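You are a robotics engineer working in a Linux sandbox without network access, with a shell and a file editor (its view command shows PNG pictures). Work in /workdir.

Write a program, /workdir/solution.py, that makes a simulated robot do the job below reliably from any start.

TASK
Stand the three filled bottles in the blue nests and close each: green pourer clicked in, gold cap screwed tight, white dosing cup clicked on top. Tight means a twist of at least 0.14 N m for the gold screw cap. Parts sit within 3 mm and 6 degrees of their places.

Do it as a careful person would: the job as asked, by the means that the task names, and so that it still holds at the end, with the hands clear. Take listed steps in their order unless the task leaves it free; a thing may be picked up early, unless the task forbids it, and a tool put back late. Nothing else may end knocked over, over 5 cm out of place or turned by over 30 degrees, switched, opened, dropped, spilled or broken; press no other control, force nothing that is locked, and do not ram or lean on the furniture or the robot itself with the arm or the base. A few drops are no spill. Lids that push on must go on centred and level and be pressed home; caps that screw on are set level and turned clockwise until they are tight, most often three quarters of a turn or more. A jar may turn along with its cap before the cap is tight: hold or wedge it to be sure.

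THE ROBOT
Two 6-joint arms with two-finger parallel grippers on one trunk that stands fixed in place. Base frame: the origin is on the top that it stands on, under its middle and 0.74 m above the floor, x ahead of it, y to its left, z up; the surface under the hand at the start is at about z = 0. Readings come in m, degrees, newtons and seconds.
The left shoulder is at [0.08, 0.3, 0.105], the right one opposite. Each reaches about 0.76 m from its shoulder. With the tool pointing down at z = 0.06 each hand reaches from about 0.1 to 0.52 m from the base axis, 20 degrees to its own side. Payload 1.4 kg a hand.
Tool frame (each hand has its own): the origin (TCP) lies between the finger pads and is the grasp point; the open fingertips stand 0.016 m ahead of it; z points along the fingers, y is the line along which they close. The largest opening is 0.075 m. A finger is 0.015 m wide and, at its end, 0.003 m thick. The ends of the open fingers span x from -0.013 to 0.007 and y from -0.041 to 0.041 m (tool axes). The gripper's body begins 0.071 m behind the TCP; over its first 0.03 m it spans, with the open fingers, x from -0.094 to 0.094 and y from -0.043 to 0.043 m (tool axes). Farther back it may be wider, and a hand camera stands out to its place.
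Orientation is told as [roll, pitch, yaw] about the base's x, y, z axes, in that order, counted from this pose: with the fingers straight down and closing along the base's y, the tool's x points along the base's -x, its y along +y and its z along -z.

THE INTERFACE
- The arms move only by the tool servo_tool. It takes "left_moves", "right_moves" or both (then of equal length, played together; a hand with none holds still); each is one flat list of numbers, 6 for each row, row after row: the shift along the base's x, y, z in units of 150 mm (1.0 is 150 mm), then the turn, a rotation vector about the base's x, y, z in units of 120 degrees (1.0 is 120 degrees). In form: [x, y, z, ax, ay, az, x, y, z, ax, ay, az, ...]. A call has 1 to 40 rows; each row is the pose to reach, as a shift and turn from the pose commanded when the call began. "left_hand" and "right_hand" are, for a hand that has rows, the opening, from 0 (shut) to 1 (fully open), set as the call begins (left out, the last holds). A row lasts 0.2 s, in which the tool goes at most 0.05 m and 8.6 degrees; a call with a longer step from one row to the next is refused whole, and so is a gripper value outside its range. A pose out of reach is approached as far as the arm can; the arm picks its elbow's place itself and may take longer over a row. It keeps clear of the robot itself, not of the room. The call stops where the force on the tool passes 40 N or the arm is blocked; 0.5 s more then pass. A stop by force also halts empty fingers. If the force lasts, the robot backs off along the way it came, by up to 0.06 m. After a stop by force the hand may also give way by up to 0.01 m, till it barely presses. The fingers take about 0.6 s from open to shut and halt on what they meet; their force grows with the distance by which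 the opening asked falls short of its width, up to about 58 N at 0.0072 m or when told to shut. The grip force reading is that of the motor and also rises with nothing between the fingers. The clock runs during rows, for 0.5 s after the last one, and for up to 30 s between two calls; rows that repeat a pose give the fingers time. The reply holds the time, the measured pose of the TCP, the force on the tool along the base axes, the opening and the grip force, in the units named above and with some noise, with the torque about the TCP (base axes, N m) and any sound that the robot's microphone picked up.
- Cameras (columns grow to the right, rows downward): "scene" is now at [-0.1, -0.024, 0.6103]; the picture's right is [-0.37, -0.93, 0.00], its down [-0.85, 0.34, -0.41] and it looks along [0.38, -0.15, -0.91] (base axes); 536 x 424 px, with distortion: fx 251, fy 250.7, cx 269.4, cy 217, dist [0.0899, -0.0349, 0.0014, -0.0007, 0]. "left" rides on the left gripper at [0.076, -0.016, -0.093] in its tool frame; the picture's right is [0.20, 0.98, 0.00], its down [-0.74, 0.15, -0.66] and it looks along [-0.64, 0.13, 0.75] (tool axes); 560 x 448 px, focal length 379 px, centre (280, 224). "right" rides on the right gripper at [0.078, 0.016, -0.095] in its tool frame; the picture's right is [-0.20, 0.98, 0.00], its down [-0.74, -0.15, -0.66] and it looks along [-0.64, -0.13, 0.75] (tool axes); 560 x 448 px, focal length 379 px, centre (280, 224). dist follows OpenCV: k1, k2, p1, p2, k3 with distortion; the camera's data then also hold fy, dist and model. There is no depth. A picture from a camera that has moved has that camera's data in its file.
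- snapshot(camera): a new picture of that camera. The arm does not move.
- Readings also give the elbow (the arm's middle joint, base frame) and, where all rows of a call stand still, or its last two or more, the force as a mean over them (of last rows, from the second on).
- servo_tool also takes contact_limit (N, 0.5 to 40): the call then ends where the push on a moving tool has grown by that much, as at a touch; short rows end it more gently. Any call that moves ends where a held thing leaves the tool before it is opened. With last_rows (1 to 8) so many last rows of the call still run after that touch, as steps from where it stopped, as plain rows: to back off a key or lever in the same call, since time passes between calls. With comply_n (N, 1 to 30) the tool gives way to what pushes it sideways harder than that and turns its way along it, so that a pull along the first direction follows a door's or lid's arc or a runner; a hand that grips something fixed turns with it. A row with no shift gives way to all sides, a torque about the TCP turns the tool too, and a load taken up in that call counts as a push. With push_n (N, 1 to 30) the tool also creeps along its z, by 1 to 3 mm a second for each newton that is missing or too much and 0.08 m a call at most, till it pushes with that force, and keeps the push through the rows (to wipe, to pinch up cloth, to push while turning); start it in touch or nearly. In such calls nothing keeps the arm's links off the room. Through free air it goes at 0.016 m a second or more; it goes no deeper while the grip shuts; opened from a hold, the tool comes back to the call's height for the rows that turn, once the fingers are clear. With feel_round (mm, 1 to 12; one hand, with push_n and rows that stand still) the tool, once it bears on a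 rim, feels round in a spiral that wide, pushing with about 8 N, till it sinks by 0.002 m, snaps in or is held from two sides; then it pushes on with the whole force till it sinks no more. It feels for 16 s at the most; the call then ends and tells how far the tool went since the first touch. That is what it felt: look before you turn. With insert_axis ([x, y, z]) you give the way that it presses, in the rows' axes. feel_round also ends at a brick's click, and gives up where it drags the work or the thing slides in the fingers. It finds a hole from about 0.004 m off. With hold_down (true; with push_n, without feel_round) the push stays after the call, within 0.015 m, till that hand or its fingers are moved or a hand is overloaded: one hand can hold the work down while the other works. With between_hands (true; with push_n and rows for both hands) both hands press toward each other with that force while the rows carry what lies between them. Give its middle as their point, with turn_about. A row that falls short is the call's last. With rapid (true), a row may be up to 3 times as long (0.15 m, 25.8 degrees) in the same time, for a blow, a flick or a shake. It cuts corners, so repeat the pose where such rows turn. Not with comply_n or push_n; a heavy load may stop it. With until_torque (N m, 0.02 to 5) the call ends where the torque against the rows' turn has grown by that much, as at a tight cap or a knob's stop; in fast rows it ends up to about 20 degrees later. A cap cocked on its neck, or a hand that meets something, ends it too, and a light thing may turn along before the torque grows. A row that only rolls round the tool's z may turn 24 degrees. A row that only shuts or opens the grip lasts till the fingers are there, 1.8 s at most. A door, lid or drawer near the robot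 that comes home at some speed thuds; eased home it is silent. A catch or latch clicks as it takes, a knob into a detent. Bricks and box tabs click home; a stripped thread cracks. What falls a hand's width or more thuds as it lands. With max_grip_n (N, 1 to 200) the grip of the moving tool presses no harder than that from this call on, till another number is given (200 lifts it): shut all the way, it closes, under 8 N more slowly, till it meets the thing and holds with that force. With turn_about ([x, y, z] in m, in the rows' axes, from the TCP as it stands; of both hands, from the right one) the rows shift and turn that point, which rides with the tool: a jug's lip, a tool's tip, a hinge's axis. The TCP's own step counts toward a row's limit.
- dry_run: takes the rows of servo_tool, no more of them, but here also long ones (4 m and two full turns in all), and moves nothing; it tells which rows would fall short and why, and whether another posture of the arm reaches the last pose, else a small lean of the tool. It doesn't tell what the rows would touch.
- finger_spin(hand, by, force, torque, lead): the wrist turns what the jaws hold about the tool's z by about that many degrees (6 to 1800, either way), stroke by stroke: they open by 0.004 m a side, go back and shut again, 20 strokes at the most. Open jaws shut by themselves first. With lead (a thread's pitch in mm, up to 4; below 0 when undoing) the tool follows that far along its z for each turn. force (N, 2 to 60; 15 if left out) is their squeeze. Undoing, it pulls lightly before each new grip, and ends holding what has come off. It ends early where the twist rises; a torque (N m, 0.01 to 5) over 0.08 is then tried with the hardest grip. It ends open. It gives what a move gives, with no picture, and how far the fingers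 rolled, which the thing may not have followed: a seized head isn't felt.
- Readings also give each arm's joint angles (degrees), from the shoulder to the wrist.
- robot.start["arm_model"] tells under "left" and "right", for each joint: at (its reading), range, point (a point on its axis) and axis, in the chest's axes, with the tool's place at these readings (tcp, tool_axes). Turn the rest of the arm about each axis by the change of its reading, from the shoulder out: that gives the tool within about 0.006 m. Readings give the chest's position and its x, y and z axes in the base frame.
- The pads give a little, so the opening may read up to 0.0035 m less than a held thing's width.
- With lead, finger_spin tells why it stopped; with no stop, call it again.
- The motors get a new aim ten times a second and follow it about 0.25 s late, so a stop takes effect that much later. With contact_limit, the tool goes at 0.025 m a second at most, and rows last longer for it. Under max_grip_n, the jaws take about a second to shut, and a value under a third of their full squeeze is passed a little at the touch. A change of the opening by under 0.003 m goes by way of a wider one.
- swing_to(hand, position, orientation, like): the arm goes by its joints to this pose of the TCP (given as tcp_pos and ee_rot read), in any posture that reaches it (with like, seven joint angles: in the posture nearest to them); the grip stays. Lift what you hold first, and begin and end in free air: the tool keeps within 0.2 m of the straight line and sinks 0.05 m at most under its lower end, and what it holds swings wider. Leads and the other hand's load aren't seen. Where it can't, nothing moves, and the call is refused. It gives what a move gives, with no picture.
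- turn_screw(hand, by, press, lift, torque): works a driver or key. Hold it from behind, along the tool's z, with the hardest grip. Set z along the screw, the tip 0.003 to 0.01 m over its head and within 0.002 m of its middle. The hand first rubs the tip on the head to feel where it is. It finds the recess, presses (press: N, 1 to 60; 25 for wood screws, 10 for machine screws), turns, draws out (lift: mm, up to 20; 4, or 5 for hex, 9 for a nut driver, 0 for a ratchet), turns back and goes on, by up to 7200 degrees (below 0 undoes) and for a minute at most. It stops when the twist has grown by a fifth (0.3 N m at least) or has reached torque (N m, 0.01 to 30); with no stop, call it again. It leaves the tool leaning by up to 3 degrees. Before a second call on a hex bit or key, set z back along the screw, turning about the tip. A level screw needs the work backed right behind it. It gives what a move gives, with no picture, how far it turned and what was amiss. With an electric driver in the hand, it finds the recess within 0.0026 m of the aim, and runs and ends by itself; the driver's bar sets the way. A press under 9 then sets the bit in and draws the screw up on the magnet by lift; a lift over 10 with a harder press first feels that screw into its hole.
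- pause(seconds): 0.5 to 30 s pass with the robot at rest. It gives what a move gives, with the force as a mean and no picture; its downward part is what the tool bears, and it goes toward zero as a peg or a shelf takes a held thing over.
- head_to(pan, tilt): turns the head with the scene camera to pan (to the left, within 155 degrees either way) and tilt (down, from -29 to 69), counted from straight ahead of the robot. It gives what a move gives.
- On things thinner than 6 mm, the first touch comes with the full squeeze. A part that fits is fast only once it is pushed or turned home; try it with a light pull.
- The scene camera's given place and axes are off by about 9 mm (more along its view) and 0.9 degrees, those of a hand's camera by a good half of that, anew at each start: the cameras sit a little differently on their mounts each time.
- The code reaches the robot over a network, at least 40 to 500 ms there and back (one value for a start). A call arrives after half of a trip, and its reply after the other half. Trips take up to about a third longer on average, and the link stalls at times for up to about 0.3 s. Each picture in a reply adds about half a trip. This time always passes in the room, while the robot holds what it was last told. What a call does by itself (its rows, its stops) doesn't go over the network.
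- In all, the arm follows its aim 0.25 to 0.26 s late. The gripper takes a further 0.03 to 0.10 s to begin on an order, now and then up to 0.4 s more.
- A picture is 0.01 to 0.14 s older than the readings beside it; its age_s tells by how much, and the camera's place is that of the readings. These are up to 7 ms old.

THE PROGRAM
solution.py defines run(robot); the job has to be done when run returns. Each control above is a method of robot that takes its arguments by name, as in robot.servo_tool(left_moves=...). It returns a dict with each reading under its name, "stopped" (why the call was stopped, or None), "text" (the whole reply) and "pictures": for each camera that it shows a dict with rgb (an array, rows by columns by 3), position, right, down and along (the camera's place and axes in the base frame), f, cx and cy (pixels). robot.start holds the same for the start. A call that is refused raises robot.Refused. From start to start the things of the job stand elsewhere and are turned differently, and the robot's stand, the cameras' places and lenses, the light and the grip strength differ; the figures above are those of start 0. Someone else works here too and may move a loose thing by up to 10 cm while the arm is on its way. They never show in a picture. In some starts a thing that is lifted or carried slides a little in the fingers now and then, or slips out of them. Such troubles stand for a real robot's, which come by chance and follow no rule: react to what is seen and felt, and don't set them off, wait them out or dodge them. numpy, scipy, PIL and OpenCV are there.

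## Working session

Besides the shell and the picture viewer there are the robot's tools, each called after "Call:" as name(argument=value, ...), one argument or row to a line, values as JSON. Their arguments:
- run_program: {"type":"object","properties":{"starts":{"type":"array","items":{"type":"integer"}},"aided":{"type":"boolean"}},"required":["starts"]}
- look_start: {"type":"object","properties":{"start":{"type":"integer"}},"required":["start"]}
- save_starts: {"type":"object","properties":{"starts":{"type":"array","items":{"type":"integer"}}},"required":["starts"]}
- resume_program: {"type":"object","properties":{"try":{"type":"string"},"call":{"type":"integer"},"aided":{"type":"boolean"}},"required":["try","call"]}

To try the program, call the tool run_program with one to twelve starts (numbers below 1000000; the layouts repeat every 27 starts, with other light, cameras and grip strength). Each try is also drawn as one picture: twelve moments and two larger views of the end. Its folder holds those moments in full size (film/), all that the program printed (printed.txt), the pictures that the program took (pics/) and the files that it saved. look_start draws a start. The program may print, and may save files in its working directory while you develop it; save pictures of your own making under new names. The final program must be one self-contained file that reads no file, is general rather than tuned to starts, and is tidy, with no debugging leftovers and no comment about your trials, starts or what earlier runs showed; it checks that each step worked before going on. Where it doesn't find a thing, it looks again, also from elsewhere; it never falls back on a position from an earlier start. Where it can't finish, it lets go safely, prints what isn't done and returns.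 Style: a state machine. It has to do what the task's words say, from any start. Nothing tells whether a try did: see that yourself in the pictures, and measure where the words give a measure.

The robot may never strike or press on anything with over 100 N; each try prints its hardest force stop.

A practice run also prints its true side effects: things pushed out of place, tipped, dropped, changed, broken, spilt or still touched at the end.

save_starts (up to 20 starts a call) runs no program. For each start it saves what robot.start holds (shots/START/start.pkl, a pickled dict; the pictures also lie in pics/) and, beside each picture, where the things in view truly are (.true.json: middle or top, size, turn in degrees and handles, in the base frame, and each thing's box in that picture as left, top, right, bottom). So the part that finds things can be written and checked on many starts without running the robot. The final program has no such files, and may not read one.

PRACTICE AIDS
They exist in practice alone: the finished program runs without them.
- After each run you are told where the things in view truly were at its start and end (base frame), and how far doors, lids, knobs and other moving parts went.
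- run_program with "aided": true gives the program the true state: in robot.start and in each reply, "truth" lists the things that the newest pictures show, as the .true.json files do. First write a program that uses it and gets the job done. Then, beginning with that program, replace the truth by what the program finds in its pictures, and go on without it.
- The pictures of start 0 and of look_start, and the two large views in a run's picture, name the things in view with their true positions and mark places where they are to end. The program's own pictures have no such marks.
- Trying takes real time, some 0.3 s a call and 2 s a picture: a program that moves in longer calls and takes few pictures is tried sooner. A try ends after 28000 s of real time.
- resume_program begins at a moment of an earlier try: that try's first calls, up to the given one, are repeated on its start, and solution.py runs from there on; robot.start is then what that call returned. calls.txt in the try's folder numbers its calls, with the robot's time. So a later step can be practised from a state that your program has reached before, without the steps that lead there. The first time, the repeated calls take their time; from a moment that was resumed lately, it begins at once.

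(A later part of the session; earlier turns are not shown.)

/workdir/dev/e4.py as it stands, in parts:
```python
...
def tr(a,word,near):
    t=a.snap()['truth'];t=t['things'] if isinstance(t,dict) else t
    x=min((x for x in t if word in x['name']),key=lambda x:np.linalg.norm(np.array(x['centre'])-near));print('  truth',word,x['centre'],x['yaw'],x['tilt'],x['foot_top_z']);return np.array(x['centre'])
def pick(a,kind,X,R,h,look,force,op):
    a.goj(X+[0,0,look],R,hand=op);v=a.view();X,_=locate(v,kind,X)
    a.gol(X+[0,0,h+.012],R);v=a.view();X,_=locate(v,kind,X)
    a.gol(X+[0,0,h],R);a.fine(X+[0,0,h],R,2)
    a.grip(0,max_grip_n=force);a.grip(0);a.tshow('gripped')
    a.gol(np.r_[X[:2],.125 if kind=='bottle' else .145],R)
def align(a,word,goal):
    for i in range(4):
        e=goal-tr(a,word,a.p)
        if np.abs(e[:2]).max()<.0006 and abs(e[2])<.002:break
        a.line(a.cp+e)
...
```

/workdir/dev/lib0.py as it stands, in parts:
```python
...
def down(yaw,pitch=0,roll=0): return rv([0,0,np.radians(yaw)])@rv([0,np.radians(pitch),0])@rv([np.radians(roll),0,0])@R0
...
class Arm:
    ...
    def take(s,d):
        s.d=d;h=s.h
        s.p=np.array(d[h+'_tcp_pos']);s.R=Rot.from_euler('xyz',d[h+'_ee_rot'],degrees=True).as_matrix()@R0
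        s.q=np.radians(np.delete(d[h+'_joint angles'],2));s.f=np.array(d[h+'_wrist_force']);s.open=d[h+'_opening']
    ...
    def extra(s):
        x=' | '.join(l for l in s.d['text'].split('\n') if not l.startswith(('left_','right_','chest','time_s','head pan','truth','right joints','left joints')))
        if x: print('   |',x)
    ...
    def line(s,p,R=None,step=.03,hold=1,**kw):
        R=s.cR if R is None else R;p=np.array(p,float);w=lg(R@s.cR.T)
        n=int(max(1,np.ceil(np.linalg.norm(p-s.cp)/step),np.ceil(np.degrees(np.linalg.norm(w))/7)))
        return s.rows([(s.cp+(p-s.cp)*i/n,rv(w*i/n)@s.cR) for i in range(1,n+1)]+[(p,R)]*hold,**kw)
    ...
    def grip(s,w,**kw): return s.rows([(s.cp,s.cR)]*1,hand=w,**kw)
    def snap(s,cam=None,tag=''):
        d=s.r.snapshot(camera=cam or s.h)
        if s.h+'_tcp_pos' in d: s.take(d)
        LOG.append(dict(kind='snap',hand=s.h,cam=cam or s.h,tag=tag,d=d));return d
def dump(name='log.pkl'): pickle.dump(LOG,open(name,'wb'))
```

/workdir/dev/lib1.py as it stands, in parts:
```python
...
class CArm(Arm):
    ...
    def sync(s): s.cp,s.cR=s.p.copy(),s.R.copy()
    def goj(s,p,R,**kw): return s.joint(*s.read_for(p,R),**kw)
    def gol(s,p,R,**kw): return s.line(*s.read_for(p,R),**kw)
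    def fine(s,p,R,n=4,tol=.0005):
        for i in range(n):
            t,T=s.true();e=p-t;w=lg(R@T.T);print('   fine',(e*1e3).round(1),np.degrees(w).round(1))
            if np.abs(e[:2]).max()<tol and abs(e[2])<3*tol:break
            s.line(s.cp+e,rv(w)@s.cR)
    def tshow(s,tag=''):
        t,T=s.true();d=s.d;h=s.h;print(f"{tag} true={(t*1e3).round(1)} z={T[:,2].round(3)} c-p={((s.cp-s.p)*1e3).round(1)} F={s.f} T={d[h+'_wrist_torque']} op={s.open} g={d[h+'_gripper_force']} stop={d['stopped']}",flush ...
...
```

```bash
cd /workdir; cat dev/vis0.py; cat dev/lib1.py; cat dev/e4.py
```

```text
import numpy as np,cv2
from lib0 import *
ANG=np.linspace(0,2*np.pi,64,endpoint=False);CS=np.c_[np.cos(ANG),np.sin(ANG)]
SH={'pourer':[[(11,9),(11,17.3),(10.3,18)],[(8.2,0),(8.8,1.5),(8.8,9)]],
    'cap':[[(13.3,2),(13.3,22.5),(12.9,23.5),(12,24)],[(14,.5),(14,1.5)]],
    'cup':[[(16.2,2),(15.6,25),(14.8,26)],[(17,0),(17,1.2)]],
    'bottle':[[(11,75),(11,93)],[(17.5,1),(17.5,67),(16,71),(11,75)]],
    'nest':[[(28,6),(28,30),(27,31)]]}
def frame(a):
    x=np.cross(a,[1,0,0] if abs(a[0])<.8 else [0,1,0]);x/=np.linalg.norm(x);return np.c_[x,np.cross(a,x),a]
def pr(P,f=379.3): return P[...,:2]/P[...,2:]*f+[280,224]
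def outline(shape,X,a,gap=2.5):
    """camera frame. returns local points, image normals, meta"""
    F=frame(a);hulls=[];out=[]
    for piece in shape:
        L=np.vstack([np.c_[CS*r,np.full(len(CS),z)] for r,z in piece])*1e-3
        uv=pr(X+L@F.T);h=cv2.convexHull(uv.astype(np.float32),returnPoints=False)[:,0]
        hulls.append(uv[h]);A,B=uv[h],uv[np.roll(h,-1)];e=B-A;l=np.linalg.norm(e,axis=1)+1e-9
        n=np.c_[e[:,1],-e[:,0]]/l[:,None]
        if np.sum(n*(A-A.mean(0)))<0:n=-n
        c=np.r_[0,np.cumsum(l)];s=np.linspace(0,c[-1],max(16,int(c[-1]/gap)),endpoint=False);k=np.searchsorted(c,s,'right')-1;t=((s-c[k])/l[k])[:,None]
        out.append([L[h[k]]*(1-t)+L[np.roll(h,-1)[k]]*t,n[k],np.c_[np.full(len(k),len(out)),h[k],np.roll(h,-1)[k],t],A,n])
    Ls=[];Ns=[];Ms=[]
    for i,(L,n,m,_,_) in enumerate(out):
        uv=pr(X+L@F.T);keep=np.ones(len(L),bool)
        for j,(_,_,_,A,nn) in enumerate(out):
            if j!=i: keep&=(uv@nn.T-(A*nn).sum(1)).max(1)>(0 if i<j else 1.0)
        Ls.append(L[keep]);Ns.append(n[keep]);Ms.append(m[keep])
    return np.vstack(Ls),np.vstack(Ns),np.vstack(Ms),F
def search(img,uv,n,w,mask=None):
    s=np.arange(-w-1,w+1.01,.5);t=np.c_[-n[:,1],n[:,0]]
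    acc=0
    for k in (-1,0,1):
        P=(uv[:,None]+s[None,:,None]*n[:,None]+k*t[:,None]-.5).astype(np.float32)
        acc=acc+cv2.remap(img,P[...,0],P[...,1],cv2.INTER_LINEAR,borderMode=cv2.BORDER_REPLICATE)
    g=np.linalg.norm(acc[:,2:]-acc[:,:-2],axis=2)/3;s=s[1:-1]
    k=np.argmax((g*np.exp(-.5*(s/(w*.9))**2))[:,1:-1],1)+1;i=np.arange(len(g))
    for _ in range(2):
        k=np.clip(k+(g[i,k+1]>g[i,k]).astype(int)-(g[i,k-1]>g[i,k]).astype(int),1,len(s)-2)
    a,b,c=g[i,k-1],g[i,k],g[i,k+1]
    d=s[k]+.25*np.clip((a-c)/np.minimum(a-2*b+c,-1e-6),-2,2)
    ok=(uv>3).all(1)&(uv<[557,445]).all(1)&(b>4)
    if mask is not None: ok&=mask[np.clip(uv[:,1].astype(int),0,447),np.clip(uv[:,0].astype(int),0,559)]==0
    return d,b*ok
def fit(img,shape,X,a,mask=None,ws=(6,4,2.5,2),prior=.02):
    X0=X.copy()
    for w in ws:
        L,n,m,F=outline(shape,X,a);P=X+L@F.T;uv=pr(P);d,b=search(img,uv,n,w,mask)
        J=np.c_[n,-(n*P[:,:2]/P[:,2:]).sum(1)]*379.3/P[:,2:];x=np.zeros(3);w0=np.minimum(b/15,1)
        for sc in (w/2,w/4,w/4):
            W=w0/(1+((d-J@x)/sc)**2)**2
            x=np.linalg.solve(J.T@(J*W[:,None])+np.eye(3)/prior**2,J.T@(W*d)+(X0-X)/prior**2)
        X=X+x
    r=d-J@x
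    return dict(X=X,q=np.mean((np.abs(r)<.8)&(b>0)),vis=np.mean(b>0),e=uv+d[:,None]*n,n=n,m=m,W=W,F=F,L=L,r=r)
def grads(img):
    s=cv2.GaussianBlur(img,(0,0),1.5)
    return cv2.Sobel(s,cv2.CV_32F,1,0)/8,cv2.Sobel(s,cv2.CV_32F,0,1)/8
def slide(G,uv,n,R,step=2):
    o=np.arange(-R,R+1,step);U=np.clip(uv[:,0].astype(int)[:,None,None]+o[None,None,:],0,559);V=np.clip(uv[:,1].astype(int)[:,None,None]+o[None,:,None],0,447)
    gx,gy=G[0][V,U],G[1][V,U];nx,ny=n[:,0,None,None,None],n[:,1,None,None,None]
    s=np.clip(np.linalg.norm(gx*nx+gy*ny,axis=3)-np.linalg.norm(-gx*ny+gy*nx,axis=3),0,8).mean(0)
    k=np.unravel_index(s.argmax(),s.shape);return np.array([o[k[1]],o[k[0]]]),s.max()
def campose(p): 
    R=np.c_[p['right'],p['down'],p['along']];u,_,v=np.linalg.svd(R);return u@v,np.array(p['position'])
from vis0 import *
from f1 import tip,ray
SH.update({'pourer':[[(10.6,8.7),(10.4,17.4),(10,17.7)],[(7.8,0),(8.75,1.5),(8.8,9)]],'cap':[[(13.7,2),(13.8,22.7),(12.8,23.4)],[(13.5,1),(14.2,2.5)]],'cup':[[(17.55,2),(16.9,24.5),(16,25.4)],[(18,.2),(17,1.2)]],
 'nest':[[(28.1,6.8),(28.1,31.6),(27.6,32.2)]],'bottle':[[(11.5,75),(11.5,92.3)],[(16,0),(17.5,2.5),(17.65,65.4),(16.7,68.8),(15.1,71.8),(11.2,75)]],'neck':[[(11.5,75),(11.5,92.3)],[(17.6,60),(17.65,65.4),(16.7,68.8),(15.1,71.8),(11.2,75)]]})
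th,MR,Mt=pickle.load(open('/workdir/dev/th0.pkl','rb'))
CR=rv(th[6:9])@MR
ra,rb=ray((169.9,199.25),CR),ray((382.5,164.),CR);l=np.linalg.lstsq(np.c_[-ra,rb],[0,.0775,0],rcond=None)[0]
Ct=np.array([.0067,0,.016])-(ra*l[0]+rb*l[1])/2
FING=np.array([(6.7,0,16),(6.7,3,16),(-4,0,16),(8.2,7,-12),(8,22.5,-48.7),(8,22.5,-70),(9,0,-70),(-52,0,-70)])*1e-3
class CArm(Arm):
    def cam(s,q):
        p,T=s.k.fk(q+th[:6]+np.r_[0,th[12]*np.sin(q[1]),th[13]*np.sin(q[1]+q[2]),th[14]*np.sin(q[1]+q[2]+q[3]),0,0]);return T@CR,p+T@(Mt+th[9:12])
    def true(s,q=None):
        if q is None:q=s.k.ik(s.p,s.R,s.q)[0]
        R,t=s.cam(q);T=R@CR.T;return t-T@Ct,T
    def read_for(s,p,R):
        a,B=np.array(p,float),R
        for i in range(3):
            q,ok=s.k.ik(a,B);t,T=s.true(q);a=a+p-t;B=R@T.T@B
        return a,B
    def rows(s,poses,**kw):
        d=Arm.rows(s,poses,**kw)
        if d['stopped'] or 'out of reach' in d['text'] or 'push_n' in kw: s.sync();s.extra()
        return d
    def sync(s): s.cp,s.cR=s.p.copy(),s.R.copy()
    def goj(s,p,R,**kw): return s.joint(*s.read_for(p,R),**kw)
    def gol(s,p,R,**kw): return s.line(*s.read_for(p,R),**kw)
    def fine(s,p,R,n=4,tol=.0005):
        for i in range(n):
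            t,T=s.true();e=p-t;w=lg(R@T.T);print('   fine',(e*1e3).round(1),np.degrees(w).round(1))
            if np.abs(e[:2]).max()<tol and abs(e[2])<3*tol:break
            s.line(s.cp+e,rv(w)@s.cR)
    def tshow(s,tag=''):
        t,T=s.true();d=s.d;h=s.h;print(f"{tag} true={(t*1e3).round(1)} z={T[:,2].round(3)} c-p={((s.cp-s.p)*1e3).round(1)} F={s.f} T={d[h+'_wrist_torque']} op={s.open} g={d[h+'_gripper_force']} stop={d['stopped']}",flush=True)
    def view(s):
        d=s.snap();p=d['pictures'][s.h];R,t=campose(p);T=R@MR.T;q,_=s.k.ik(t-T@Mt,T,s.q);R,t=s.cam(q)
        mask=np.zeros((448,560),np.uint8)
        for g in (1,-1):
            P=((FING+[0,s.open/2,0])*[1,g,1]-Ct)@CR;cv2.fillConvexPoly(mask,cv2.convexHull(pr(P).astype(np.int32)),1)
        return dict(R=R,t=t,img=p['rgb'].astype(np.float32),mask=cv2.dilate(mask,np.ones((7,7),np.uint8)),tool=s.true(q),truth=d.get('truth'))
def locate(v,kind,X,axis=(0,0,1),R=24,tag=''):
    a=v['R'].T@np.array(axis,float);Xc=v['R'].T@(np.array(X)-v['t']);L,n,m,F=outline(SH[kind],Xc,a);off,sc=slide(grads(v['img']),pr(Xc+L@F.T),n,R);Xc=Xc+np.r_[off*Xc[2]/379.3,0]
    f=fit(v['img'],SH[kind],Xc,a,v['mask']);W=v['R']@f['X']+v['t'];mid=W+np.array(axis)*SH[kind][0][-1][1]*.7e-3;r=mid-v['t'];P=W+r*(X[2]-W[2])/r[2]
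    print('  locate',tag,kind,'size',(W*1e3).round(1),'plane',(P*1e3).round(1),'q',round(f['q'],2),'in tool',(v['tool'][1].T@(W-v['tool'][0])*1e3).round(1));return P,W
def truth(v,word):
    t=v['truth'];t=t['things'] if isinstance(t,dict) else t
    print('  truth',[(x['centre'],x['yaw'],x['tilt']) for x in t if word in x['name']])
import sys;sys.path.insert(0,'/workdir/dev')
from lib1 import *
def tr(a,word,near):
    t=a.snap()['truth'];t=t['things'] if isinstance(t,dict) else t
    x=min((x for x in t if word in x['name']),key=lambda x:np.linalg.norm(np.array(x['centre'])-near));print('  truth',word,x['centre'],x['yaw'],x['tilt'],x['foot_top_z']);return np.array(x['centre'])
def pick(a,kind,X,R,h,look,force,op):
    a.goj(X+[0,0,look],R,hand=op);v=a.view();X,_=locate(v,kind,X)
    a.gol(X+[0,0,h+.012],R);v=a.view();X,_=locate(v,kind,X)
    a.gol(X+[0,0,h],R);a.fine(X+[0,0,h],R,2)
    a.grip(0,max_grip_n=force);a.grip(0);a.tshow('gripped')
    a.gol(np.r_[X[:2],.125 if kind=='bottle' else .145],R)
def align(a,word,goal):
    for i in range(4):
        e=goal-tr(a,word,a.p)
        if np.abs(e[:2]).max()<.0006 and abs(e[2])<.002:break
        a.line(a.cp+e)
def run(robot):
    a=CArm(robot,'right');a.line(a.cp+[0,0,.02])
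    N=np.array([.194,-.2005,0]);RN=down(36)
    a.goj(N+[0,0,.13],RN)
    pick(a,'bottle',np.array([.100,.071,0]),down(84),.058,.11,30,1)
    a.goj(N+[0,0,.115],RN);align(a,'bottle',N+[0,0,.086])
    for i in range(8):
        a.line(a.cp-[0,0,.005],step=.005);a.tshow('down');a.extra()
    tr(a,'bottle',a.p);a.grip(.7);a.extra();a.line(a.cp+[0,0,.08]);B=tr(a,'bottle',a.p);B[2]+=.0465
    pick(a,'pourer',np.array([.178,-.485,.004]),down(-57),.028,.08,30,.5)
    a.goj(B+[0,0,.045],RN);align(a,'pourer',B+[0,0,.012]);a.snap('scene')
    for i in range(20):
        a.line(a.cp-[0,0,.002],step=.005);a.tshow('down');a.extra()
        if a.f[2]>25:break
    tr(a,'pourer',a.p);tr(a,'bottle',a.p)
    a.line(a.cp+[0,0,a.p[2]-a.cp[2]]);a.grip(.6);a.extra();a.line(a.cp+[0,0,.03]);tr(a,'pourer',a.p)
    dump()
```

```bash
cd /workdir; cat runs/009_start0/printed.txt | cut -c1-260; tail -30 runs/009_start0/calls.txt | cut -c1-200
```

```text
  locate  bottle size [99.9 69.9  0.2] plane [99.9 70.   0. ] q 0.52 in tool [  0.7   0.8 112.2]
  locate  bottle size [100.7  70.2   1.8] plane [101.2  71.6   0. ] q 0.45 in tool [-1.5  0.1 69.9]
   fine [ 0.1 -0.7 -4.4] [-0.2 -0.1  0.1]
   fine [-0.1  1.2  1.5] [ 0.1 -0.1  0.1]
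gripped true=[101.   71.9  56. ] z=[ 0.006 -0.003 -1.   ] c-p=[ 0.2  0.2 -1. ] F=[-0.1 -0.1  1.1] T=[-0.02, -0.02, 0.06] op=0.0338 g=28.1 stop=None
  truth bottle [0.188, -0.198, 0.107] -111.0 0 [0.061, 0.154]
  truth bottle [0.195, -0.201, 0.088] -111.0 1 [0.041, 0.135]
  truth bottle [0.195, -0.201, 0.085] -111.0 1 [0.039, 0.132]
  truth bottle [0.195, -0.201, 0.085] -111.0 1 [0.039, 0.132]
down true=[ 198.3 -200.6   89. ] z=[ 0.001 -0.005 -1.   ] c-p=[-1.2 -0.8 -0. ] F=[ 0.6 -1.9  0. ] T=[-0.05, 0.0, 0.03] op=0.0338 g=28.1 stop=None
down true=[ 197.6 -201.3   84.3] z=[ 0.001 -0.005 -1.   ] c-p=[-0.5 -0.1 -0.2] F=[ 0.2  0.6 -0.1] T=[-0.02, 0.04, 0.04] op=0.0338 g=27.9 stop=None
down true=[ 198.4 -201.    79.7] z=[ 0.005 -0.002 -1.   ] c-p=[-1.3 -0.4 -0.6] F=[ 0.6  0.2 -1. ] T=[-0.09, 0.03, -0.01] op=0.0338 g=28.2 stop=None
down true=[ 198.1 -200.8   73.4] z=[ 0.005 -0.002 -1.   ] c-p=[-1.  -0.6  0.7] F=[ 1.   0.4 -0.1] T=[-0.04, 0.04, 0.04] op=0.0338 g=28.1 stop=None
down true=[ 198.5 -200.9   69. ] z=[ 0.005 -0.002 -1.   ] c-p=[-1.3 -0.5  0.1] F=[0.3 0.4 0. ] T=[-0.02, 0.03, 0.0] op=0.0338 g=28.4 stop=None
down true=[ 198.5 -200.6   63.7] z=[ 0.006 -0.001 -1.   ] c-p=[-1.3 -0.7  0.4] F=[ 0.3  0.4 -0.1] T=[-0.02, 0.04, -0.02] op=0.0338 g=28.6 stop=None
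down true=[ 197.9 -200.3   60.8] z=[ 0.005 -0.002 -1.   ] c-p=[-0.7 -1.  -1.7] F=[-0.7 -1.1 -0.7] T=[0.01, -0.02, 0.01] op=0.0338 g=28.3 stop=None
down true=[ 198.9 -200.5   60.4] z=[ 0.006 -0.001 -1.   ] c-p=[-1.7 -0.8 -6.3] F=[0.2 0.8 5.9] T=[-0.08, 0.07, -0.02] op=0.0338 g=28.3 stop=None
  truth bottle [0.194, -0.201, 0.055] -111.0 1 [0.008, 0.102]
  truth bottle [0.195, -0.2, 0.055] -111.0 0 [0.008, 0.101]
  locate  pourer size [ 178.8 -484.4    6.2] plane [ 179.2 -485.5    4. ] q 0.9 in tool [-1.5 -0.2 78.4]
  locate  pourer size [ 178.3 -484.7    6. ] plane [ 178.8 -486.     4. ] q 0.93 in tool [ 1.7  0.4 40.4]
   fine [ 0.4  0.3 -1.9] [ 0.1 -0.3 -0.2]
   fine [0.4 0.5 0. ] [ 0.   0.2 -0.1]
gripped true=[ 178.8 -486.3   31. ] z=[ 0.004  0.    -1.   ] c-p=[ 0.8  1.2 -0.8] F=[-0.5  0.2  0.9] T=[-0.03, 0.01, 0.02] op=0.0202 g=28.0 stop=None
  truth pourer [0.195, -0.198, 0.13] -81.0 2 [0.121, 0.139]
  truth pourer [0.192, -0.199, 0.113] -81.0 2 [0.104, 0.122]
  truth pourer [0.193, -0.2, 0.113] -80.0 2 [0.104, 0.122]
  truth pourer [0.194, -0.2, 0.114] -81.0 2 [0.104, 0.123]
down true=[ 200.1 -202.   129. ] z=[-0.002  0.001 -1.   ] c-p=[ 1.  -1.  -0.5] F=[ 0.5 -0.8  0.8] T=[-0.03, 0.05, 0.01] op=0.0202 g=27.8 stop=None
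down true=[ 200.2 -202.4  127.4] z=[-0.002  0.001 -1.   ] c-p=[ 0.9 -0.6 -0.9] F=[-0.5  0.6 -0.2] T=[-0.03, -0.01, -0.02] op=0.0202 g=27.0 stop=None
down true=[ 200.  -202.3  126.2] z=[-0.002  0.001 -1.   ] c-p=[ 1.1 -0.7 -1.7] F=[0.7 0.6 2.4] T=[0.03, -0.01, 0.03] op=0.0202 g=27.6 stop=None
down true=[ 198.8 -202.7  124.8] z=[-0.006 -0.002 -1.   ] c-p=[ 2.3 -0.3 -2.3] F=[0.4 0.3 1.4] T=[-0.04, 0.02, -0.02] op=0.0202 g=27.9 stop=None
down true=[ 199.4 -202.9  121.8] z=[-0.005 -0.001 -1.   ] c-p=[ 1.7 -0.1 -1.3] F=[-0.2  0.1  0.5] T=[0.01, 0.04, 0.02] op=0.0202 g=27.0 stop=None
down true=[ 199.  -202.7  119.5] z=[-0.006 -0.002 -1.   ] c-p=[ 2.1 -0.3 -1. ] F=[-0.3  0.3 -0.1] T=[-0.03, 0.01, -0.01] op=0.0202 g=28.0 stop=None
down true=[ 199.1 -202.8  119. ] z=[-0.006 -0.002 -1.   ] c-p=[ 2.  -0.2 -2.5] F=[0.  0.8 1.7] T=[0.02, 0.04, -0.01] op=0.0202 g=27.0 stop=None
down true=[ 198.8 -202.6  118.7] z=[-0.007 -0.    -1.   ] c-p=[ 2.3 -0.4 -4.2] F=[-0.2  0.5  4.2] T=[-0.04, 0.02, -0.01] op=0.0202 g=27.3 stop=None
down true=[ 198.9 -202.9  118.6] z=[-0.004  0.002 -1.   ] c-p=[ 2.2 -0.1 -6.1] F=[0.8 1.5 6.3] T=[-0.05, 0.04, -0.02] op=0.0202 g=27.6 stop=None
down true=[ 198.8 -202.8  118.5] z=[-0.     0.005 -1.   ] c-p=[ 2.3 -0.2 -8. ] F=[-0.1  1.1  8.5] T=[-0.04, 0.03, -0.01] op=0.0202 g=27.6 stop=None
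down true=[ 198.9 -202.6  118.1] z=[-0.001  0.006 -1.   ] c-p=[ 2.2 -0.4 -9.6] F=[ 0.2  1.2 10.8] T=[0.0, -0.02, 0.01] op=0.0202 g=27.7 stop=None
down true=[ 198.6 -202.5  118. ] z=[ 0.005  0.01  -1.   ] c-p=[  2.5  -0.5 -11.5] F=[ 0.5  2.1 12.2] T=[0.0, 0.03, -0.01] op=0.0202 g=27.3 stop=None
down true=[ 198.7 -202.6  118. ] z=[ 0.005  0.01  -1.   ] c-p=[  2.4  -0.4 -13.5] F=[ 0.8  1.4 13.6] T=[0.1, 0.0, 0.0] op=0.0202 g=27.4 stop=None
down true=[ 198.7 -202.6  117.9] z=[ 0.005  0.01  -1.   ] c-p=[  2.4  -0.4 -15.4] F=[ 1.8  1.6 15.3] T=[0.06, 0.07, -0.01] op=0.0202 g=27.3 stop=None
down true=[ 198.6 -202.5  117.8] z=[ 0.005  0.01  -1.   ] c-p=[  2.5  -0.5 -17.3] F=[ 1.7  2.6 18.2] T=[0.07, 0.07, -0.03] op=0.0202 g=27.3 stop=None
down true=[ 198.5 -202.5  117.8] z=[ 0.009  0.013 -1.   ] c-p=[  2.6  -0.5 -19.2] F=[ 1.5  1.4 20.7] T=[0.04, 0.08, 0.01] op=0.0202 g=27.3 stop=None
down true=[ 198.6 -202.5  117.6] z=[ 0.008  0.014 -1.   ] c-p=[  2.5  -0.5 -21.1] F=[-1.   2.3 21. ] T=[0.05, 0.05, -0.04] op=0.0202 g=27.3 stop=None
down true=[ 198.3 -203.   117.5] z=[ 0.014  0.021 -1.   ] c-p=[  2.7  -0.1 -22.9] F=[ 0.2  1.5 22.5] T=[0.01, 0.1, -0.02] op=0.0202 g=27.2 stop=None
down true=[ 197.9 -203.1  117.1] z=[ 0.014  0.021 -1.   ] c-p=[  3.1   0.  -24.5] F=[-0.2  1.3 24.4] T=[0.06, 0.08, -0.03] op=0.0202 g=27.5 stop=None
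down true=[ 197.2 -203.8  116.2] z=[ 0.013  0.02  -1.   ] c-p=[  3.8   0.7 -25.6] F=[ 1.5  1.1 25.7] T=[0.03, 0.1, -0.04] op=0.0202 g=27.2 stop=None
  truth pourer [0.195, -0.201, 0.102] -80.0 2 [0.093, 0.111]
  truth bottle [0.195, -0.201, 0.054] -112.0 0 [0.008, 0.101]
  truth pourer [0.195, -0.2, 0.102] -81.0 0 [0.093, 0.111]
50 65.6 s servo_tool
51 65.7 s snapshot
52 66.7 s servo_tool
53 66.7 s snapshot
54 67.7 s servo_tool
55 68.7 s servo_tool
56 69.7 s servo_tool
57 70.6 s servo_tool
58 71.6 s servo_tool
59 72.5 s servo_tool
60 73.5 s servo_tool
61 74.5 s servo_tool
62 75.4 s servo_tool
63 76.4 s servo_tool
64 77.3 s servo_tool
65 78.3 s servo_tool
66 79.3 s servo_tool
67 80.2 s servo_tool
68 81.2 s servo_tool
69 82.1 s servo_tool
70 83.1 s servo_tool
71 84.1 s servo_tool
72 85.0 s servo_tool
73 86.0 s servo_tool
74 86.0 s snapshot
75 86.1 s snapshot
76 87.1 s servo_tool
77 88.1 s servo_tool
78 89.0 s servo_tool
79 89.1 s snapshot
```

View /workdir/start0/pics/000_scene.png

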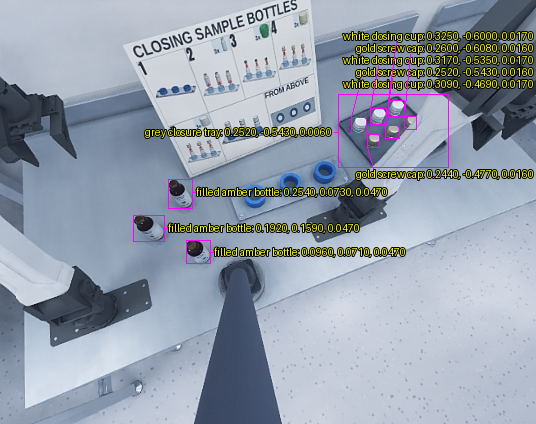

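```bash
cd /workdir; ls runs/009_start0 runs/009_start0/* | head -60; cat shots/0/pics/*scene*.true.json | head -80
```

```text
runs/009_start0/calls.txt
runs/009_start0/film.png
runs/009_start0/log.pkl
runs/009_start0/printed.txt
runs/009_start0/solution.py

runs/009_start0:
calls.txt
film
film.png
log.pkl
pics
printed.txt
solution.py

runs/009_start0/film:
00_0s.png
01_9s.png
02_19s.png
03_25s.png
04_31s.png
05_48s.png
06_54s.png
07_67s.png
08_73s.png
09_78s.png
10_89s.png
11_89s.png

runs/009_start0/pics:
000_left.json
000_left.png
000_right.json
000_right.png
000_scene.json
000_scene.png
005_right.json
005_right.png
008_right.json
008_right.png
018_right.json
018_right.png
020_right.json
020_right.png
022_right.json
022_right.png
024_right.json
024_right.png
036_right.json
036_right.png
039_right.json
039_right.png
042_right.json
042_right.png
044_right.json
044_right.png
054_right.json
054_right.png
056_right.json
056_right.png
{"time_s": 0.0, "things": [{"name": "filled amber bottle", "centre": [0.254, 0.073, 0.047], "size": [0.035, 0.035, 0.093], "yaw": -89.0, "tilt": 0, "foot_top_z": [0.0, 0.093], "box": [168, 179, 192, 208]}, {"name": "filled amber bottle", "centre": [0.192, 0.159, 0.047], "size": [0.035, 0.035, 0.093], "yaw": -102.0, "tilt": 0, "foot_top_z": [0.0, 0.093], "box": [133, 215, 164, 241]}, {"name": "filled amber bottle", "centre": [0.096, 0.071, 0.047], "size": [0.035, 0.035, 0.093], "yaw": -64.0, "tilt": 0, "foot_top_z": [0.0, 0.093], "box": [186, 240, 210, 263]}, {"name": "green pourer", "centre": [0.178, -0.485, 0.013], "size": [0.022, 0.022, 0.018], "yaw": -173.0, "tilt": 0, "foot_top_z": [0.004, 0.022]}, {"name": "gold screw cap", "centre": [0.244, -0.477, 0.016], "size": [0.028, 0.028, 0.024], "yaw": -173.0, "tilt": 0, "foot_top_z": [0.004, 0.028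], "box": [367, 134, 379, 147]}, {"name": "white dosing cup", "centre": [0.309, -0.469, 0.017], "size": [0.034, 0.034, 0.026], "yaw": -173.0, "tilt": 0, "foot_top_z": [0.004, 0.03], "box": [351, 117, 366, 133]}, {"name": "green pourer", "centre": [0.186, -0.55, 0.013], "size": [0.022, 0.022, 0.018], "yaw": -173.0, "tilt": 0, "foot_top_z": [0.004, 0.022]}, {"name": "gold screw cap", "centre": [0.252, -0.543, 0.016], "size": [0.028, 0.028, 0.024], "yaw": -173.0, "tilt": 0, "foot_top_z": [0.004, 0.028], "box": [385, 125, 399, 138]}, {"name": "white dosing cup", "centre": [0.317, -0.535, 0.017], "size": [0.034, 0.034, 0.026], "yaw": -173.0, "tilt": 0, "foot_top_z": [0.004, 0.03], "box": [370, 108, 386, 124]}, {"name": "green pourer", "centre": [0.194, -0.616, 0.013], "size": [0.022, 0.022, 0.018], "yaw": -173.0, "tilt": 0, "foot_top_z": [0.004, 0.022]}, {"name": "gold screw cap", "centre": [0.26, -0.608, 0.016], "size": [0.028, 0.028, 0.024], "yaw": -173.0, "tilt": 0, "foot_top_z": [0.004, 0.028], "box": [404, 116, 416, 129]}, {"name": "white dosing cup", "centre": [0.325, -0.6, 0.017], "size": [0.034, 0.034, 0.026], "yaw": -173.0, "tilt": 0, "foot_top_z": [0.004, 0.03], "box": [388, 100, 404, 116]}, {"name": "grey closure tray", "centre": [0.252, -0.543, 0.006], "size": [0.22, 0.22, 0.012], "yaw": -83.0, "tilt": 0, "foot_top_z": [0.0, 0.012], "box": [338, 94, 448, 167]}]}
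```

```bash
cd /workdir; cat > /tmp/a.py <<'E'
import pickle
L=pickle.load(open('runs/009_start0/log.pkl','rb'))
m=[l for l in L if l['kind']=='move']
print(m[-4]['d']['text']);print(m[-4]['d'].keys())
import collections
s=collections.Counter()
for l in m:
    for ln in l['d']['text'].split('\n'): s[ln.split(':')[0][:50]]+=1
print(s)
E
python3 /tmp/a.py
cat > dev/e5.py <<'E'
import sys;sys.path.insert(0,'/workdir/dev')
from lib1 import *
from e4 import tr,pick,align
def run(robot):
    a=CArm(robot,'right',robot.pause(seconds=.5))
    RN=down(36);B=np.array([.195,-.2005,.101])
    a.grip(0,max_grip_n=200);a.grip(0);a.tshow('shut')
    a.gol(B+[.004,0,.032],RN);a.fine(B+[.004,0,.032],RN)
    for i in range(26):
        a.line(a.cp-[0,0,.002 if i<6 else .003],step=.005);a.tshow('down');a.extra()
        if a.f[2]>36 or a.d['stopped']:break
    tr(a,'pourer',a.p);tr(a,'bottle',a.p)
    a.line(a.p+[0,0,.02]);tr(a,'pourer',a.p)
    a.grip(.5);a.gol(B+[.004,0,.0185],RN);a.grip(0,max_grip_n=30);a.grip(0);a.tshow('grip')
    for i in range(5):
        a.line(a.cp+[0,0,.002],step=.005);a.tshow('up');a.extra();tr(a,'pourer',a.p);tr(a,'bottle',a.p)
    dump()
E
cp dev/e5.py solution.py
```

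```text
time_s: 86.0
left_tcp_pos: [0.3971, 0.2964, 0.1189]
left_ee_rot: [-0.2, 1.3, 0.0]
left_wrist_force: [-0.4, 0.4, 0.0]
left_wrist_torque: [0.04, -0.02, -0.03]
left_opening: 0.075
left_gripper_force: 0.1
left_joint angles: [0.4, 25.8, 0.0, 74.5, 81.1, 89.8, 0.5]
left_elbow: [0.1925, 0.3006, 0.3419]
right_tcp_pos: [0.1959, -0.2031, 0.1153]
right_ee_rot: [0.4, -0.7, 34.8]
right_wrist_force: [1.5, 1.1, 25.7]
right_wrist_torque: [0.03, 0.1, -0.04]
right_opening: 0.0202
right_gripper_force: 27.2
right_joint angles: [35.1, -14.1, 0.0, 119.0, 74.4, 89.6, 0.2]
right_elbow: [0.023, -0.3249, 0.3632]
right joints allow a turn about the tool's z of: [130.0, -130.0]
chest position: [0.0, 0.0001, 0.1049]
chest axes: [[1.0, 0.0, 0.0002], [0.0, 1.0, -0.0002], [-0.0002, 0.0002, 1.0]]
head pan, tilt: [-21.8, 66.0]
dict_keys(['stopped', 'text', 'time_s', 'left_tcp_pos', 'left_ee_rot', 'left_wrist_force', 'left_wrist_torque', 'left_opening', 'left_gripper_force', 'left_joint angles', 'left_elbow', 'right_tcp_pos', 'right_ee_rot', 'right_wrist_force', 'right_wrist_torque', 'right_opening', 'right_gripper_force', 'right_joint angles', 'right_elbow', "right joints allow a turn about the tool's z of", 'chest position', 'chest axes', 'head pan, tilt', 'truth'])
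Counter({'time_s': 61, 'left_tcp_pos': 61, 'left_ee_rot': 61, 'left_wrist_force': 61, 'left_wrist_torque': 61, 'left_opening': 61, 'left_gripper_force': 61, 'left_joint angles': 61, 'left_elbow': 61, 'right_tcp_pos': 61, 'right_ee_rot': 61, 'right_wrist_force': 61, 'right_wrist_torque': 61, 'right_opening': 61, 'right_gripper_force': 61, 'right_joint angles': 61, 'right_elbow': 61, "right joints allow a turn about the tool's z of": 61, 'chest position': 61, 'chest axes': 61, 'head pan, tilt': 61, 'left_mean force': 6, 'right_mean force': 6})
```

Call:
resume_program(
  try="009_start0",
  call=79,
  aided=true,
)

```text
start 0: the program ran to its end; ended at 123 s after 46 calls; force stops 0; side effects: cl pourer0 is still touched; picture: runs/010_start0/film.png
truly, at the start (base frame, m): filled amber bottle middle [0.254, 0.073, 0.047], turned -89.0 degrees; filled amber bottle middle [0.192, 0.159, 0.047], turned -102.0 degrees; filled amber bottle middle [0.096, 0.071, 0.047], turned -64.0 degrees; green pourer middle [0.178, -0.485, 0.013], turned -173.0 degrees; gold screw cap middle [0.244, -0.477, 0.016], turned -173.0 degrees; white dosing cup middle [0.309, -0.469, 0.017], turned -173.0 degrees; green pourer middle [0.186, -0.55, 0.013], turned -173.0 degrees; gold screw cap middle [0.252, -0.543, 0.016], turned -173.0 degrees; white dosing cup middle [0.317, -0.535, 0.017], turned -173.0 degrees; green pourer middle [0.194, -0.616, 0.013], turned -173.0 degrees; gold screw cap middle [0.26, -0.608, 0.016], turned -173.0 degrees; white dosing cup middle [0.325, -0.6, 0.017], turned -173.0 degrees; grey closure tray middle [0.252, -0.543, 0.006], turned -83.0 degrees
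truly, at the end (base frame, m): filled amber bottle middle [0.254, 0.073, 0.047], turned -89.0 degrees; filled amber bottle middle [0.192, 0.159, 0.047], turned -102.0 degrees; filled amber bottle middle [0.196, -0.2, 0.061], turned -112.0 degrees; green pourer middle [0.196, -0.2, 0.108], turned -81.0 degrees; gold screw cap middle [0.244, -0.477, 0.016], turned -173.0 degrees; white dosing cup middle [0.309, -0.469, 0.017], turned -173.0 degrees; gold screw cap middle [0.252, -0.543, 0.016], turned -173.0 degrees; white dosing cup middle [0.317, -0.535, 0.017], turned -173.0 degrees; gold screw cap middle [0.26, -0.608, 0.016], turned -173.0 degrees; white dosing cup middle [0.325, -0.6, 0.017], turned -173.0 degrees; leaflet middle [0.437, -0.156, 0.133], turned -84.0 degrees; grey closure tray middle [0.252, -0.543, 0.006], turned -83.0 degrees
9  125.7] z=[ 0.027  0.017 -0.999] c-p=[  1.3   2.3 -23.7] F=[ 0.6  0.8 24.9] T=[0.0, 0.07, -0.03] op=0.0001 g=44.8 stop=None
down true=[ 196.6 -202.1  124.9] z=[ 0.027  0.017 -0.999] c-p=[  1.7   2.5 -25.9] F=[ 2.   1.5 26.8] T=[-0.04, 0.1, -0.02] op=0.0001 g=44.6 stop=None
down true=[ 196.3 -201.8  123.7] z=[ 0.027  0.017 -0.999] c-p=[  2.1   2.2 -27.7] F=[ 1.7  0.6 26.6] T=[-0.04, 0.05, 0.01] op=0.0001 g=44.5 stop=None
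down true=[ 196.2 -201.9  123.2] z=[ 0.034  0.022 -0.999] c-p=[  2.1   2.3 -30.2] F=[ 0.9  1.  30.5] T=[-0.02, 0.09, 0.0] op=0.0001 g=44.6 stop=None
down true=[ 196.4 -202.3  123.2] z=[ 0.034  0.022 -0.999] c-p=[  1.9   2.7 -33.2] F=[ 0.9  1.3 35. ] T=[-0.01, 0.02, 0.01] op=0.0001 g=43.6 stop=None
down true=[ 196.4 -202.3  123. ] z=[ 0.034  0.022 -0.999] c-p=[  1.9   2.7 -36. ] F=[ 0.9  0.2 38.3] T=[0.0, 0.0, 0.03] op=0.0001 g=44.4 stop=None
  truth pourer [0.194, -0.2, 0.101] -81.0 0 [0.092, 0.11]
  truth bottle [0.194, -0.2, 0.054] -112.0 0 [0.008, 0.101]
  truth pourer [0.195, -0.2, 0.101] -81.0 0 [0.092, 0.11]
grip true=[ 198.8 -201.7  119. ] z=[ 0.002 -0.004 -1.   ] c-p=[0.2 1.2 0.5] F=[1.3 0.1 1.3] T=[-0.01, -0.01, 0.02] op=0.0204 g=27.1 stop=None
up true=[ 198.7 -202.   119.3] z=[ 0.002 -0.004 -1.   ] c-p=[0.3 1.5 2.2] F=[-0.9  0.8 -1.9] T=[-0.02, 0.0, -0.03] op=0.0204 g=26.9 stop=None
  truth pourer [0.195, -0.201, 0.101] -81.0 0 [0.092, 0.11]
  truth bottle [0.195, -0.201, 0.055] -112.0 0 [0.008, 0.101]
up true=[ 198.9 -201.7  120.8] z=[ 0.002 -0.005 -1.   ] c-p=[0.1 1.2 2.7] F=[-0.1 -0.4 -2.7] T=[0.04, 0.0, -0.02] op=0.0204 g=27.1 stop=None
  truth pourer [0.196, -0.2, 0.102] -81.0 0 [0.093, 0.111]
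  truth bottle [0.196, -0.2, 0.056] -112.0 0 [0.009, 0.102]
up true=[ 198.9 -200.8  122.5] z=[ 0.003 -0.004 -1.   ] c-p=[0.1 0.3 3. ] F=[ 0.2 -1.3 -1.5] T=[0.02, 0.0, 0.02] op=0.0204 g=26.4 stop=None
  truth pourer [0.196, -0.2, 0.104] -81.0 0 [0.095, 0.113]
  truth bottle [0.196, -0.2, 0.058] -112.0 0 [0.011, 0.104]
up true=[ 199.  -200.9  124.6] z=[ 0.003 -0.004 -1.   ] c-p=[-0.   0.4  2.9] F=[-0.5 -1.5 -2.3] T=[0.01, -0.02, -0.03] op=0.0204 g=26.3 stop=None
  truth pourer [0.196, -0.2, 0.106] -81.0 0 [0.097, 0.115]
  truth bottle [0.196, -0.2, 0.06] -112.0 0 [0.013, 0.106]
up true=[ 199.1 -201.2  126.3] z=[ 0.003 -0.004 -1.   ] c-p=[-0.1  0.7  3.2] F=[-0.8 -0.4 -2.2] T=[0.05, -0.02, 0.0] op=0.0204 g=26.6 stop=None
  truth pourer [0.196, -0.2, 0.108] -81.0 0 [0.099, 0.117]
  truth bottle [0.196, -0.2, 0.061] -112.0 0 [0.015, 0.108]
```

```bash
cd /workdir; cat runs/010_start0/printed.txt | cut -c1-220 | head -34
```

```text
shut true=[ 199.8 -202.2  146.8] z=[-0.004  0.004 -1.   ] c-p=[ 0.2  0.1 -0.3] F=[ 0.3 -0.3  0.1] T=[-0.01, 0.02, 0.02] op=0.0001 g=44.6 stop=None
   fine [ 0.1  0.9 -2.4] [ 0.2 -0.2  0. ]
   fine [-0.7  0.1  1.2] [0.2 0.  0. ]
   fine [-0.3  0.2  0.9] [-0.  0.  0.]
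down true=[ 198.6 -201.   129.8] z=[-0.001 -0.    -1.   ] c-p=[-0.1  1.5  0.1] F=[1.5 0.3 1.5] T=[-0.04, 0.02, 0.0] op=0.0001 g=44.5 stop=None
down true=[ 198.5 -201.2  128.3] z=[-0.001 -0.    -1.   ] c-p=[-0.   1.7 -0.4] F=[1.2 0.1 2.8] T=[0.0, 0.05, -0.02] op=0.0001 g=44.7 stop=None
down true=[ 198.1 -200.5  128. ] z=[ 0.     0.001 -1.   ] c-p=[ 0.4  1.  -2.1] F=[1.2 0.4 5.2] T=[-0.03, 0.04, 0.02] op=0.0001 g=44.2 stop=None
down true=[ 198.5 -201.1  127.2] z=[ 0.     0.001 -1.   ] c-p=[-0.   1.6 -3.3] F=[1.5 1.2 5.5] T=[-0.04, 0.02, -0.01] op=0.0001 g=44.3 stop=None
   | heard: snap
down true=[ 198.4 -201.6  127.2] z=[ 0.005  0.004 -1.   ] c-p=[ 0.1  2.1 -5.3] F=[0.2 1.4 6.4] T=[-0.09, 0.04, 0.0] op=0.0001 g=44.4 stop=None
down true=[ 198.4 -201.2  127. ] z=[ 0.006  0.005 -1.   ] c-p=[ 0.1  1.7 -7.1] F=[0.6 2.1 9.3] T=[-0.03, -0.01, -0.01] op=0.0001 g=45.0 stop=None
down true=[ 198.1 -201.1  126.9] z=[ 0.006  0.005 -1.   ] c-p=[  0.4   1.6 -10. ] F=[ 2.   2.2 12.9] T=[-0.07, 0.01, 0.0] op=0.0001 g=45.1 stop=None
down true=[ 197.6 -200.8  126.7] z=[ 0.021  0.013 -1.   ] c-p=[  0.8   1.2 -12.7] F=[ 1.2  0.7 13.3] T=[0.0, 0.05, 0.02] op=0.0001 g=44.7 stop=None
down true=[ 197.7 -200.8  126.6] z=[ 0.023  0.014 -1.   ] c-p=[  0.7   1.2 -15.6] F=[ 2.1  0.3 17.5] T=[0.02, 0.05, -0.01] op=0.0001 g=44.4 stop=None
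down true=[ 197.8 -200.9  126.5] z=[ 0.023  0.014 -1.   ] c-p=[  0.6   1.3 -18.5] F=[ 2.2  1.4 21. ] T=[-0.06, 0.04, 0.01] op=0.0001 g=44.5 stop=None
down true=[ 197.6 -201.   126.4] z=[ 0.03   0.019 -0.999] c-p=[  0.7   1.4 -21.4] F=[ 1.   1.5 22.2] T=[-0.03, 0.03, 0.01] op=0.0001 g=44.4 stop=None
down true=[ 197.  -201.9  125.7] z=[ 0.027  0.017 -0.999] c-p=[  1.3   2.3 -23.7] F=[ 0.6  0.8 24.9] T=[0.0, 0.07, -0.03] op=0.0001 g=44.8 stop=None
down true=[ 196.6 -202.1  124.9] z=[ 0.027  0.017 -0.999] c-p=[  1.7   2.5 -25.9] F=[ 2.   1.5 26.8] T=[-0.04, 0.1, -0.02] op=0.0001 g=44.6 stop=None
down true=[ 196.3 -201.8  123.7] z=[ 0.027  0.017 -0.999] c-p=[  2.1   2.2 -27.7] F=[ 1.7  0.6 26.6] T=[-0.04, 0.05, 0.01] op=0.0001 g=44.5 stop=None
down true=[ 196.2 -201.9  123.2] z=[ 0.034  0.022 -0.999] c-p=[  2.1   2.3 -30.2] F=[ 0.9  1.  30.5] T=[-0.02, 0.09, 0.0] op=0.0001 g=44.6 stop=None
down true=[ 196.4 -202.3  123.2] z=[ 0.034  0.022 -0.999] c-p=[  1.9   2.7 -33.2] F=[ 0.9  1.3 35. ] T=[-0.01, 0.02, 0.01] op=0.0001 g=43.6 stop=None
down true=[ 196.4 -202.3  123. ] z=[ 0.034  0.022 -0.999] c-p=[  1.9   2.7 -36. ] F=[ 0.9  0.2 38.3] T=[0.0, 0.0, 0.03] op=0.0001 g=44.4 stop=None
  truth pourer [0.194, -0.2, 0.101] -81.0 0 [0.092, 0.11]
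  truth bottle [0.194, -0.2, 0.054] -112.0 0 [0.008, 0.101]
  truth pourer [0.195, -0.2, 0.101] -81.0 0 [0.092, 0.11]
grip true=[ 198.8 -201.7  119. ] z=[ 0.002 -0.004 -1.   ] c-p=[0.2 1.2 0.5] F=[1.3 0.1 1.3] T=[-0.01, -0.01, 0.02] op=0.0204 g=27.1 stop=None
up true=[ 198.7 -202.   119.3] z=[ 0.002 -0.004 -1.   ] c-p=[0.3 1.5 2.2] F=[-0.9  0.8 -1.9] T=[-0.02, 0.0, -0.03] op=0.0204 g=26.9 stop=None
  truth pourer [0.195, -0.201, 0.101] -81.0 0 [0.092, 0.11]
  truth bottle [0.195, -0.201, 0.055] -112.0 0 [0.008, 0.101]
up true=[ 198.9 -201.7  120.8] z=[ 0.002 -0.005 -1.   ] c-p=[0.1 1.2 2.7] F=[-0.1 -0.4 -2.7] T=[0.04, 0.0, -0.02] op=0.0204 g=27.1 stop=None
  truth pourer [0.196, -0.2, 0.102] -81.0 0 [0.093, 0.111]
  truth bottle [0.196, -0.2, 0.056] -112.0 0 [0.009, 0.102]
up true=[ 198.9 -200.8  122.5] z=[ 0.003 -0.004 -1.   ] c-p=[0.1 0.3 3. ] F=[ 0.2 -1.3 -1.5] T=[0.02, 0.0, 0.02] op=0.0204 g=26.4 stop=None
  truth pourer [0.196, -0.2, 0.104] -81.0 0 [0.095, 0.113]
```

```bash
cd /workdir; sed -n '78,130p' runs/010_start0/calls.txt | tr '\n' ';'
cat > dev/e5.py <<'E'
import sys;sys.path.insert(0,'/workdir/dev')
from lib1 import *
from e4 import tr,pick,align
def run(robot):
    a=CArm(robot,'right',robot.pause(seconds=.5))
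    RN=down(36);B=np.array([.195,-.2005,.101])
    pick(a,'cap',np.array([.244,-.477,.004]),down(-44),.028,.08,30,.6)
    a.goj(B+[0,0,.05],RN);align(a,'cap',B+[0,0,.026]);a.snap('scene')
    for i in range(20):
        a.line(a.cp-[0,0,.002],step=.005);a.tshow('down');a.extra()
        if a.f[2]>8:break
    tr(a,'cap',a.p);tr(a,'bottle',a.p)
    for k in range(3):
        d=robot.finger_spin(hand='right',by=180,force=20,torque=.2,lead=3);a.take(d);a.sync();a.tshow('spin');a.extra()
        tr(a,'cap',a.p);tr(a,'bottle',a.p)
    dump()
E
cp dev/e5.py solution.py
```

```text
78 89.0 s servo_tool;79 89.1 s snapshot;80 90.2 s pause;81 91.3 s servo_tool;82 92.1 s servo_tool;83 93.1 s servo_tool;84 94.2 s servo_tool;85 95.2 s servo_tool;86 96.2 s servo_tool;87 97.1 s servo_tool;88 98.1 s servo_tool;89 99.0 s servo_tool;90 100.0 s servo_tool;91 101.0 s servo_tool;92 101.9 s servo_tool;93 102.9 s servo_tool;94 103.9 s servo_tool;95 104.8 s servo_tool;96 105.8 s servo_tool;97 106.7 s servo_tool;98 107.7 s servo_tool;99 108.7 s servo_tool;100 109.6 s servo_tool;101 110.6 s servo_tool;102 111.5 s servo_tool;103 111.6 s snapshot;104 111.7 s snapshot;105 112.9 s servo_tool;106 112.9 s snapshot;107 114.1 s servo_tool;108 115.1 s servo_tool;109 116.7 s servo_tool;110 117.4 s servo_tool;111 118.4 s servo_tool;112 118.4 s snapshot;113 118.5 s snapshot;114 119.5 s servo_tool;115 119.5 s snapshot;116 119.6 s snapshot;117 120.6 s servo_tool;118 120.7 s snapshot;119 120.8 s snapshot;120 121.8 s servo_tool;121 121.8 s snapshot;122 121.9 s snapshot;123 122.9 s servo_tool;124 123.0 s snapshot;125 123.0 s snapshot;
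```

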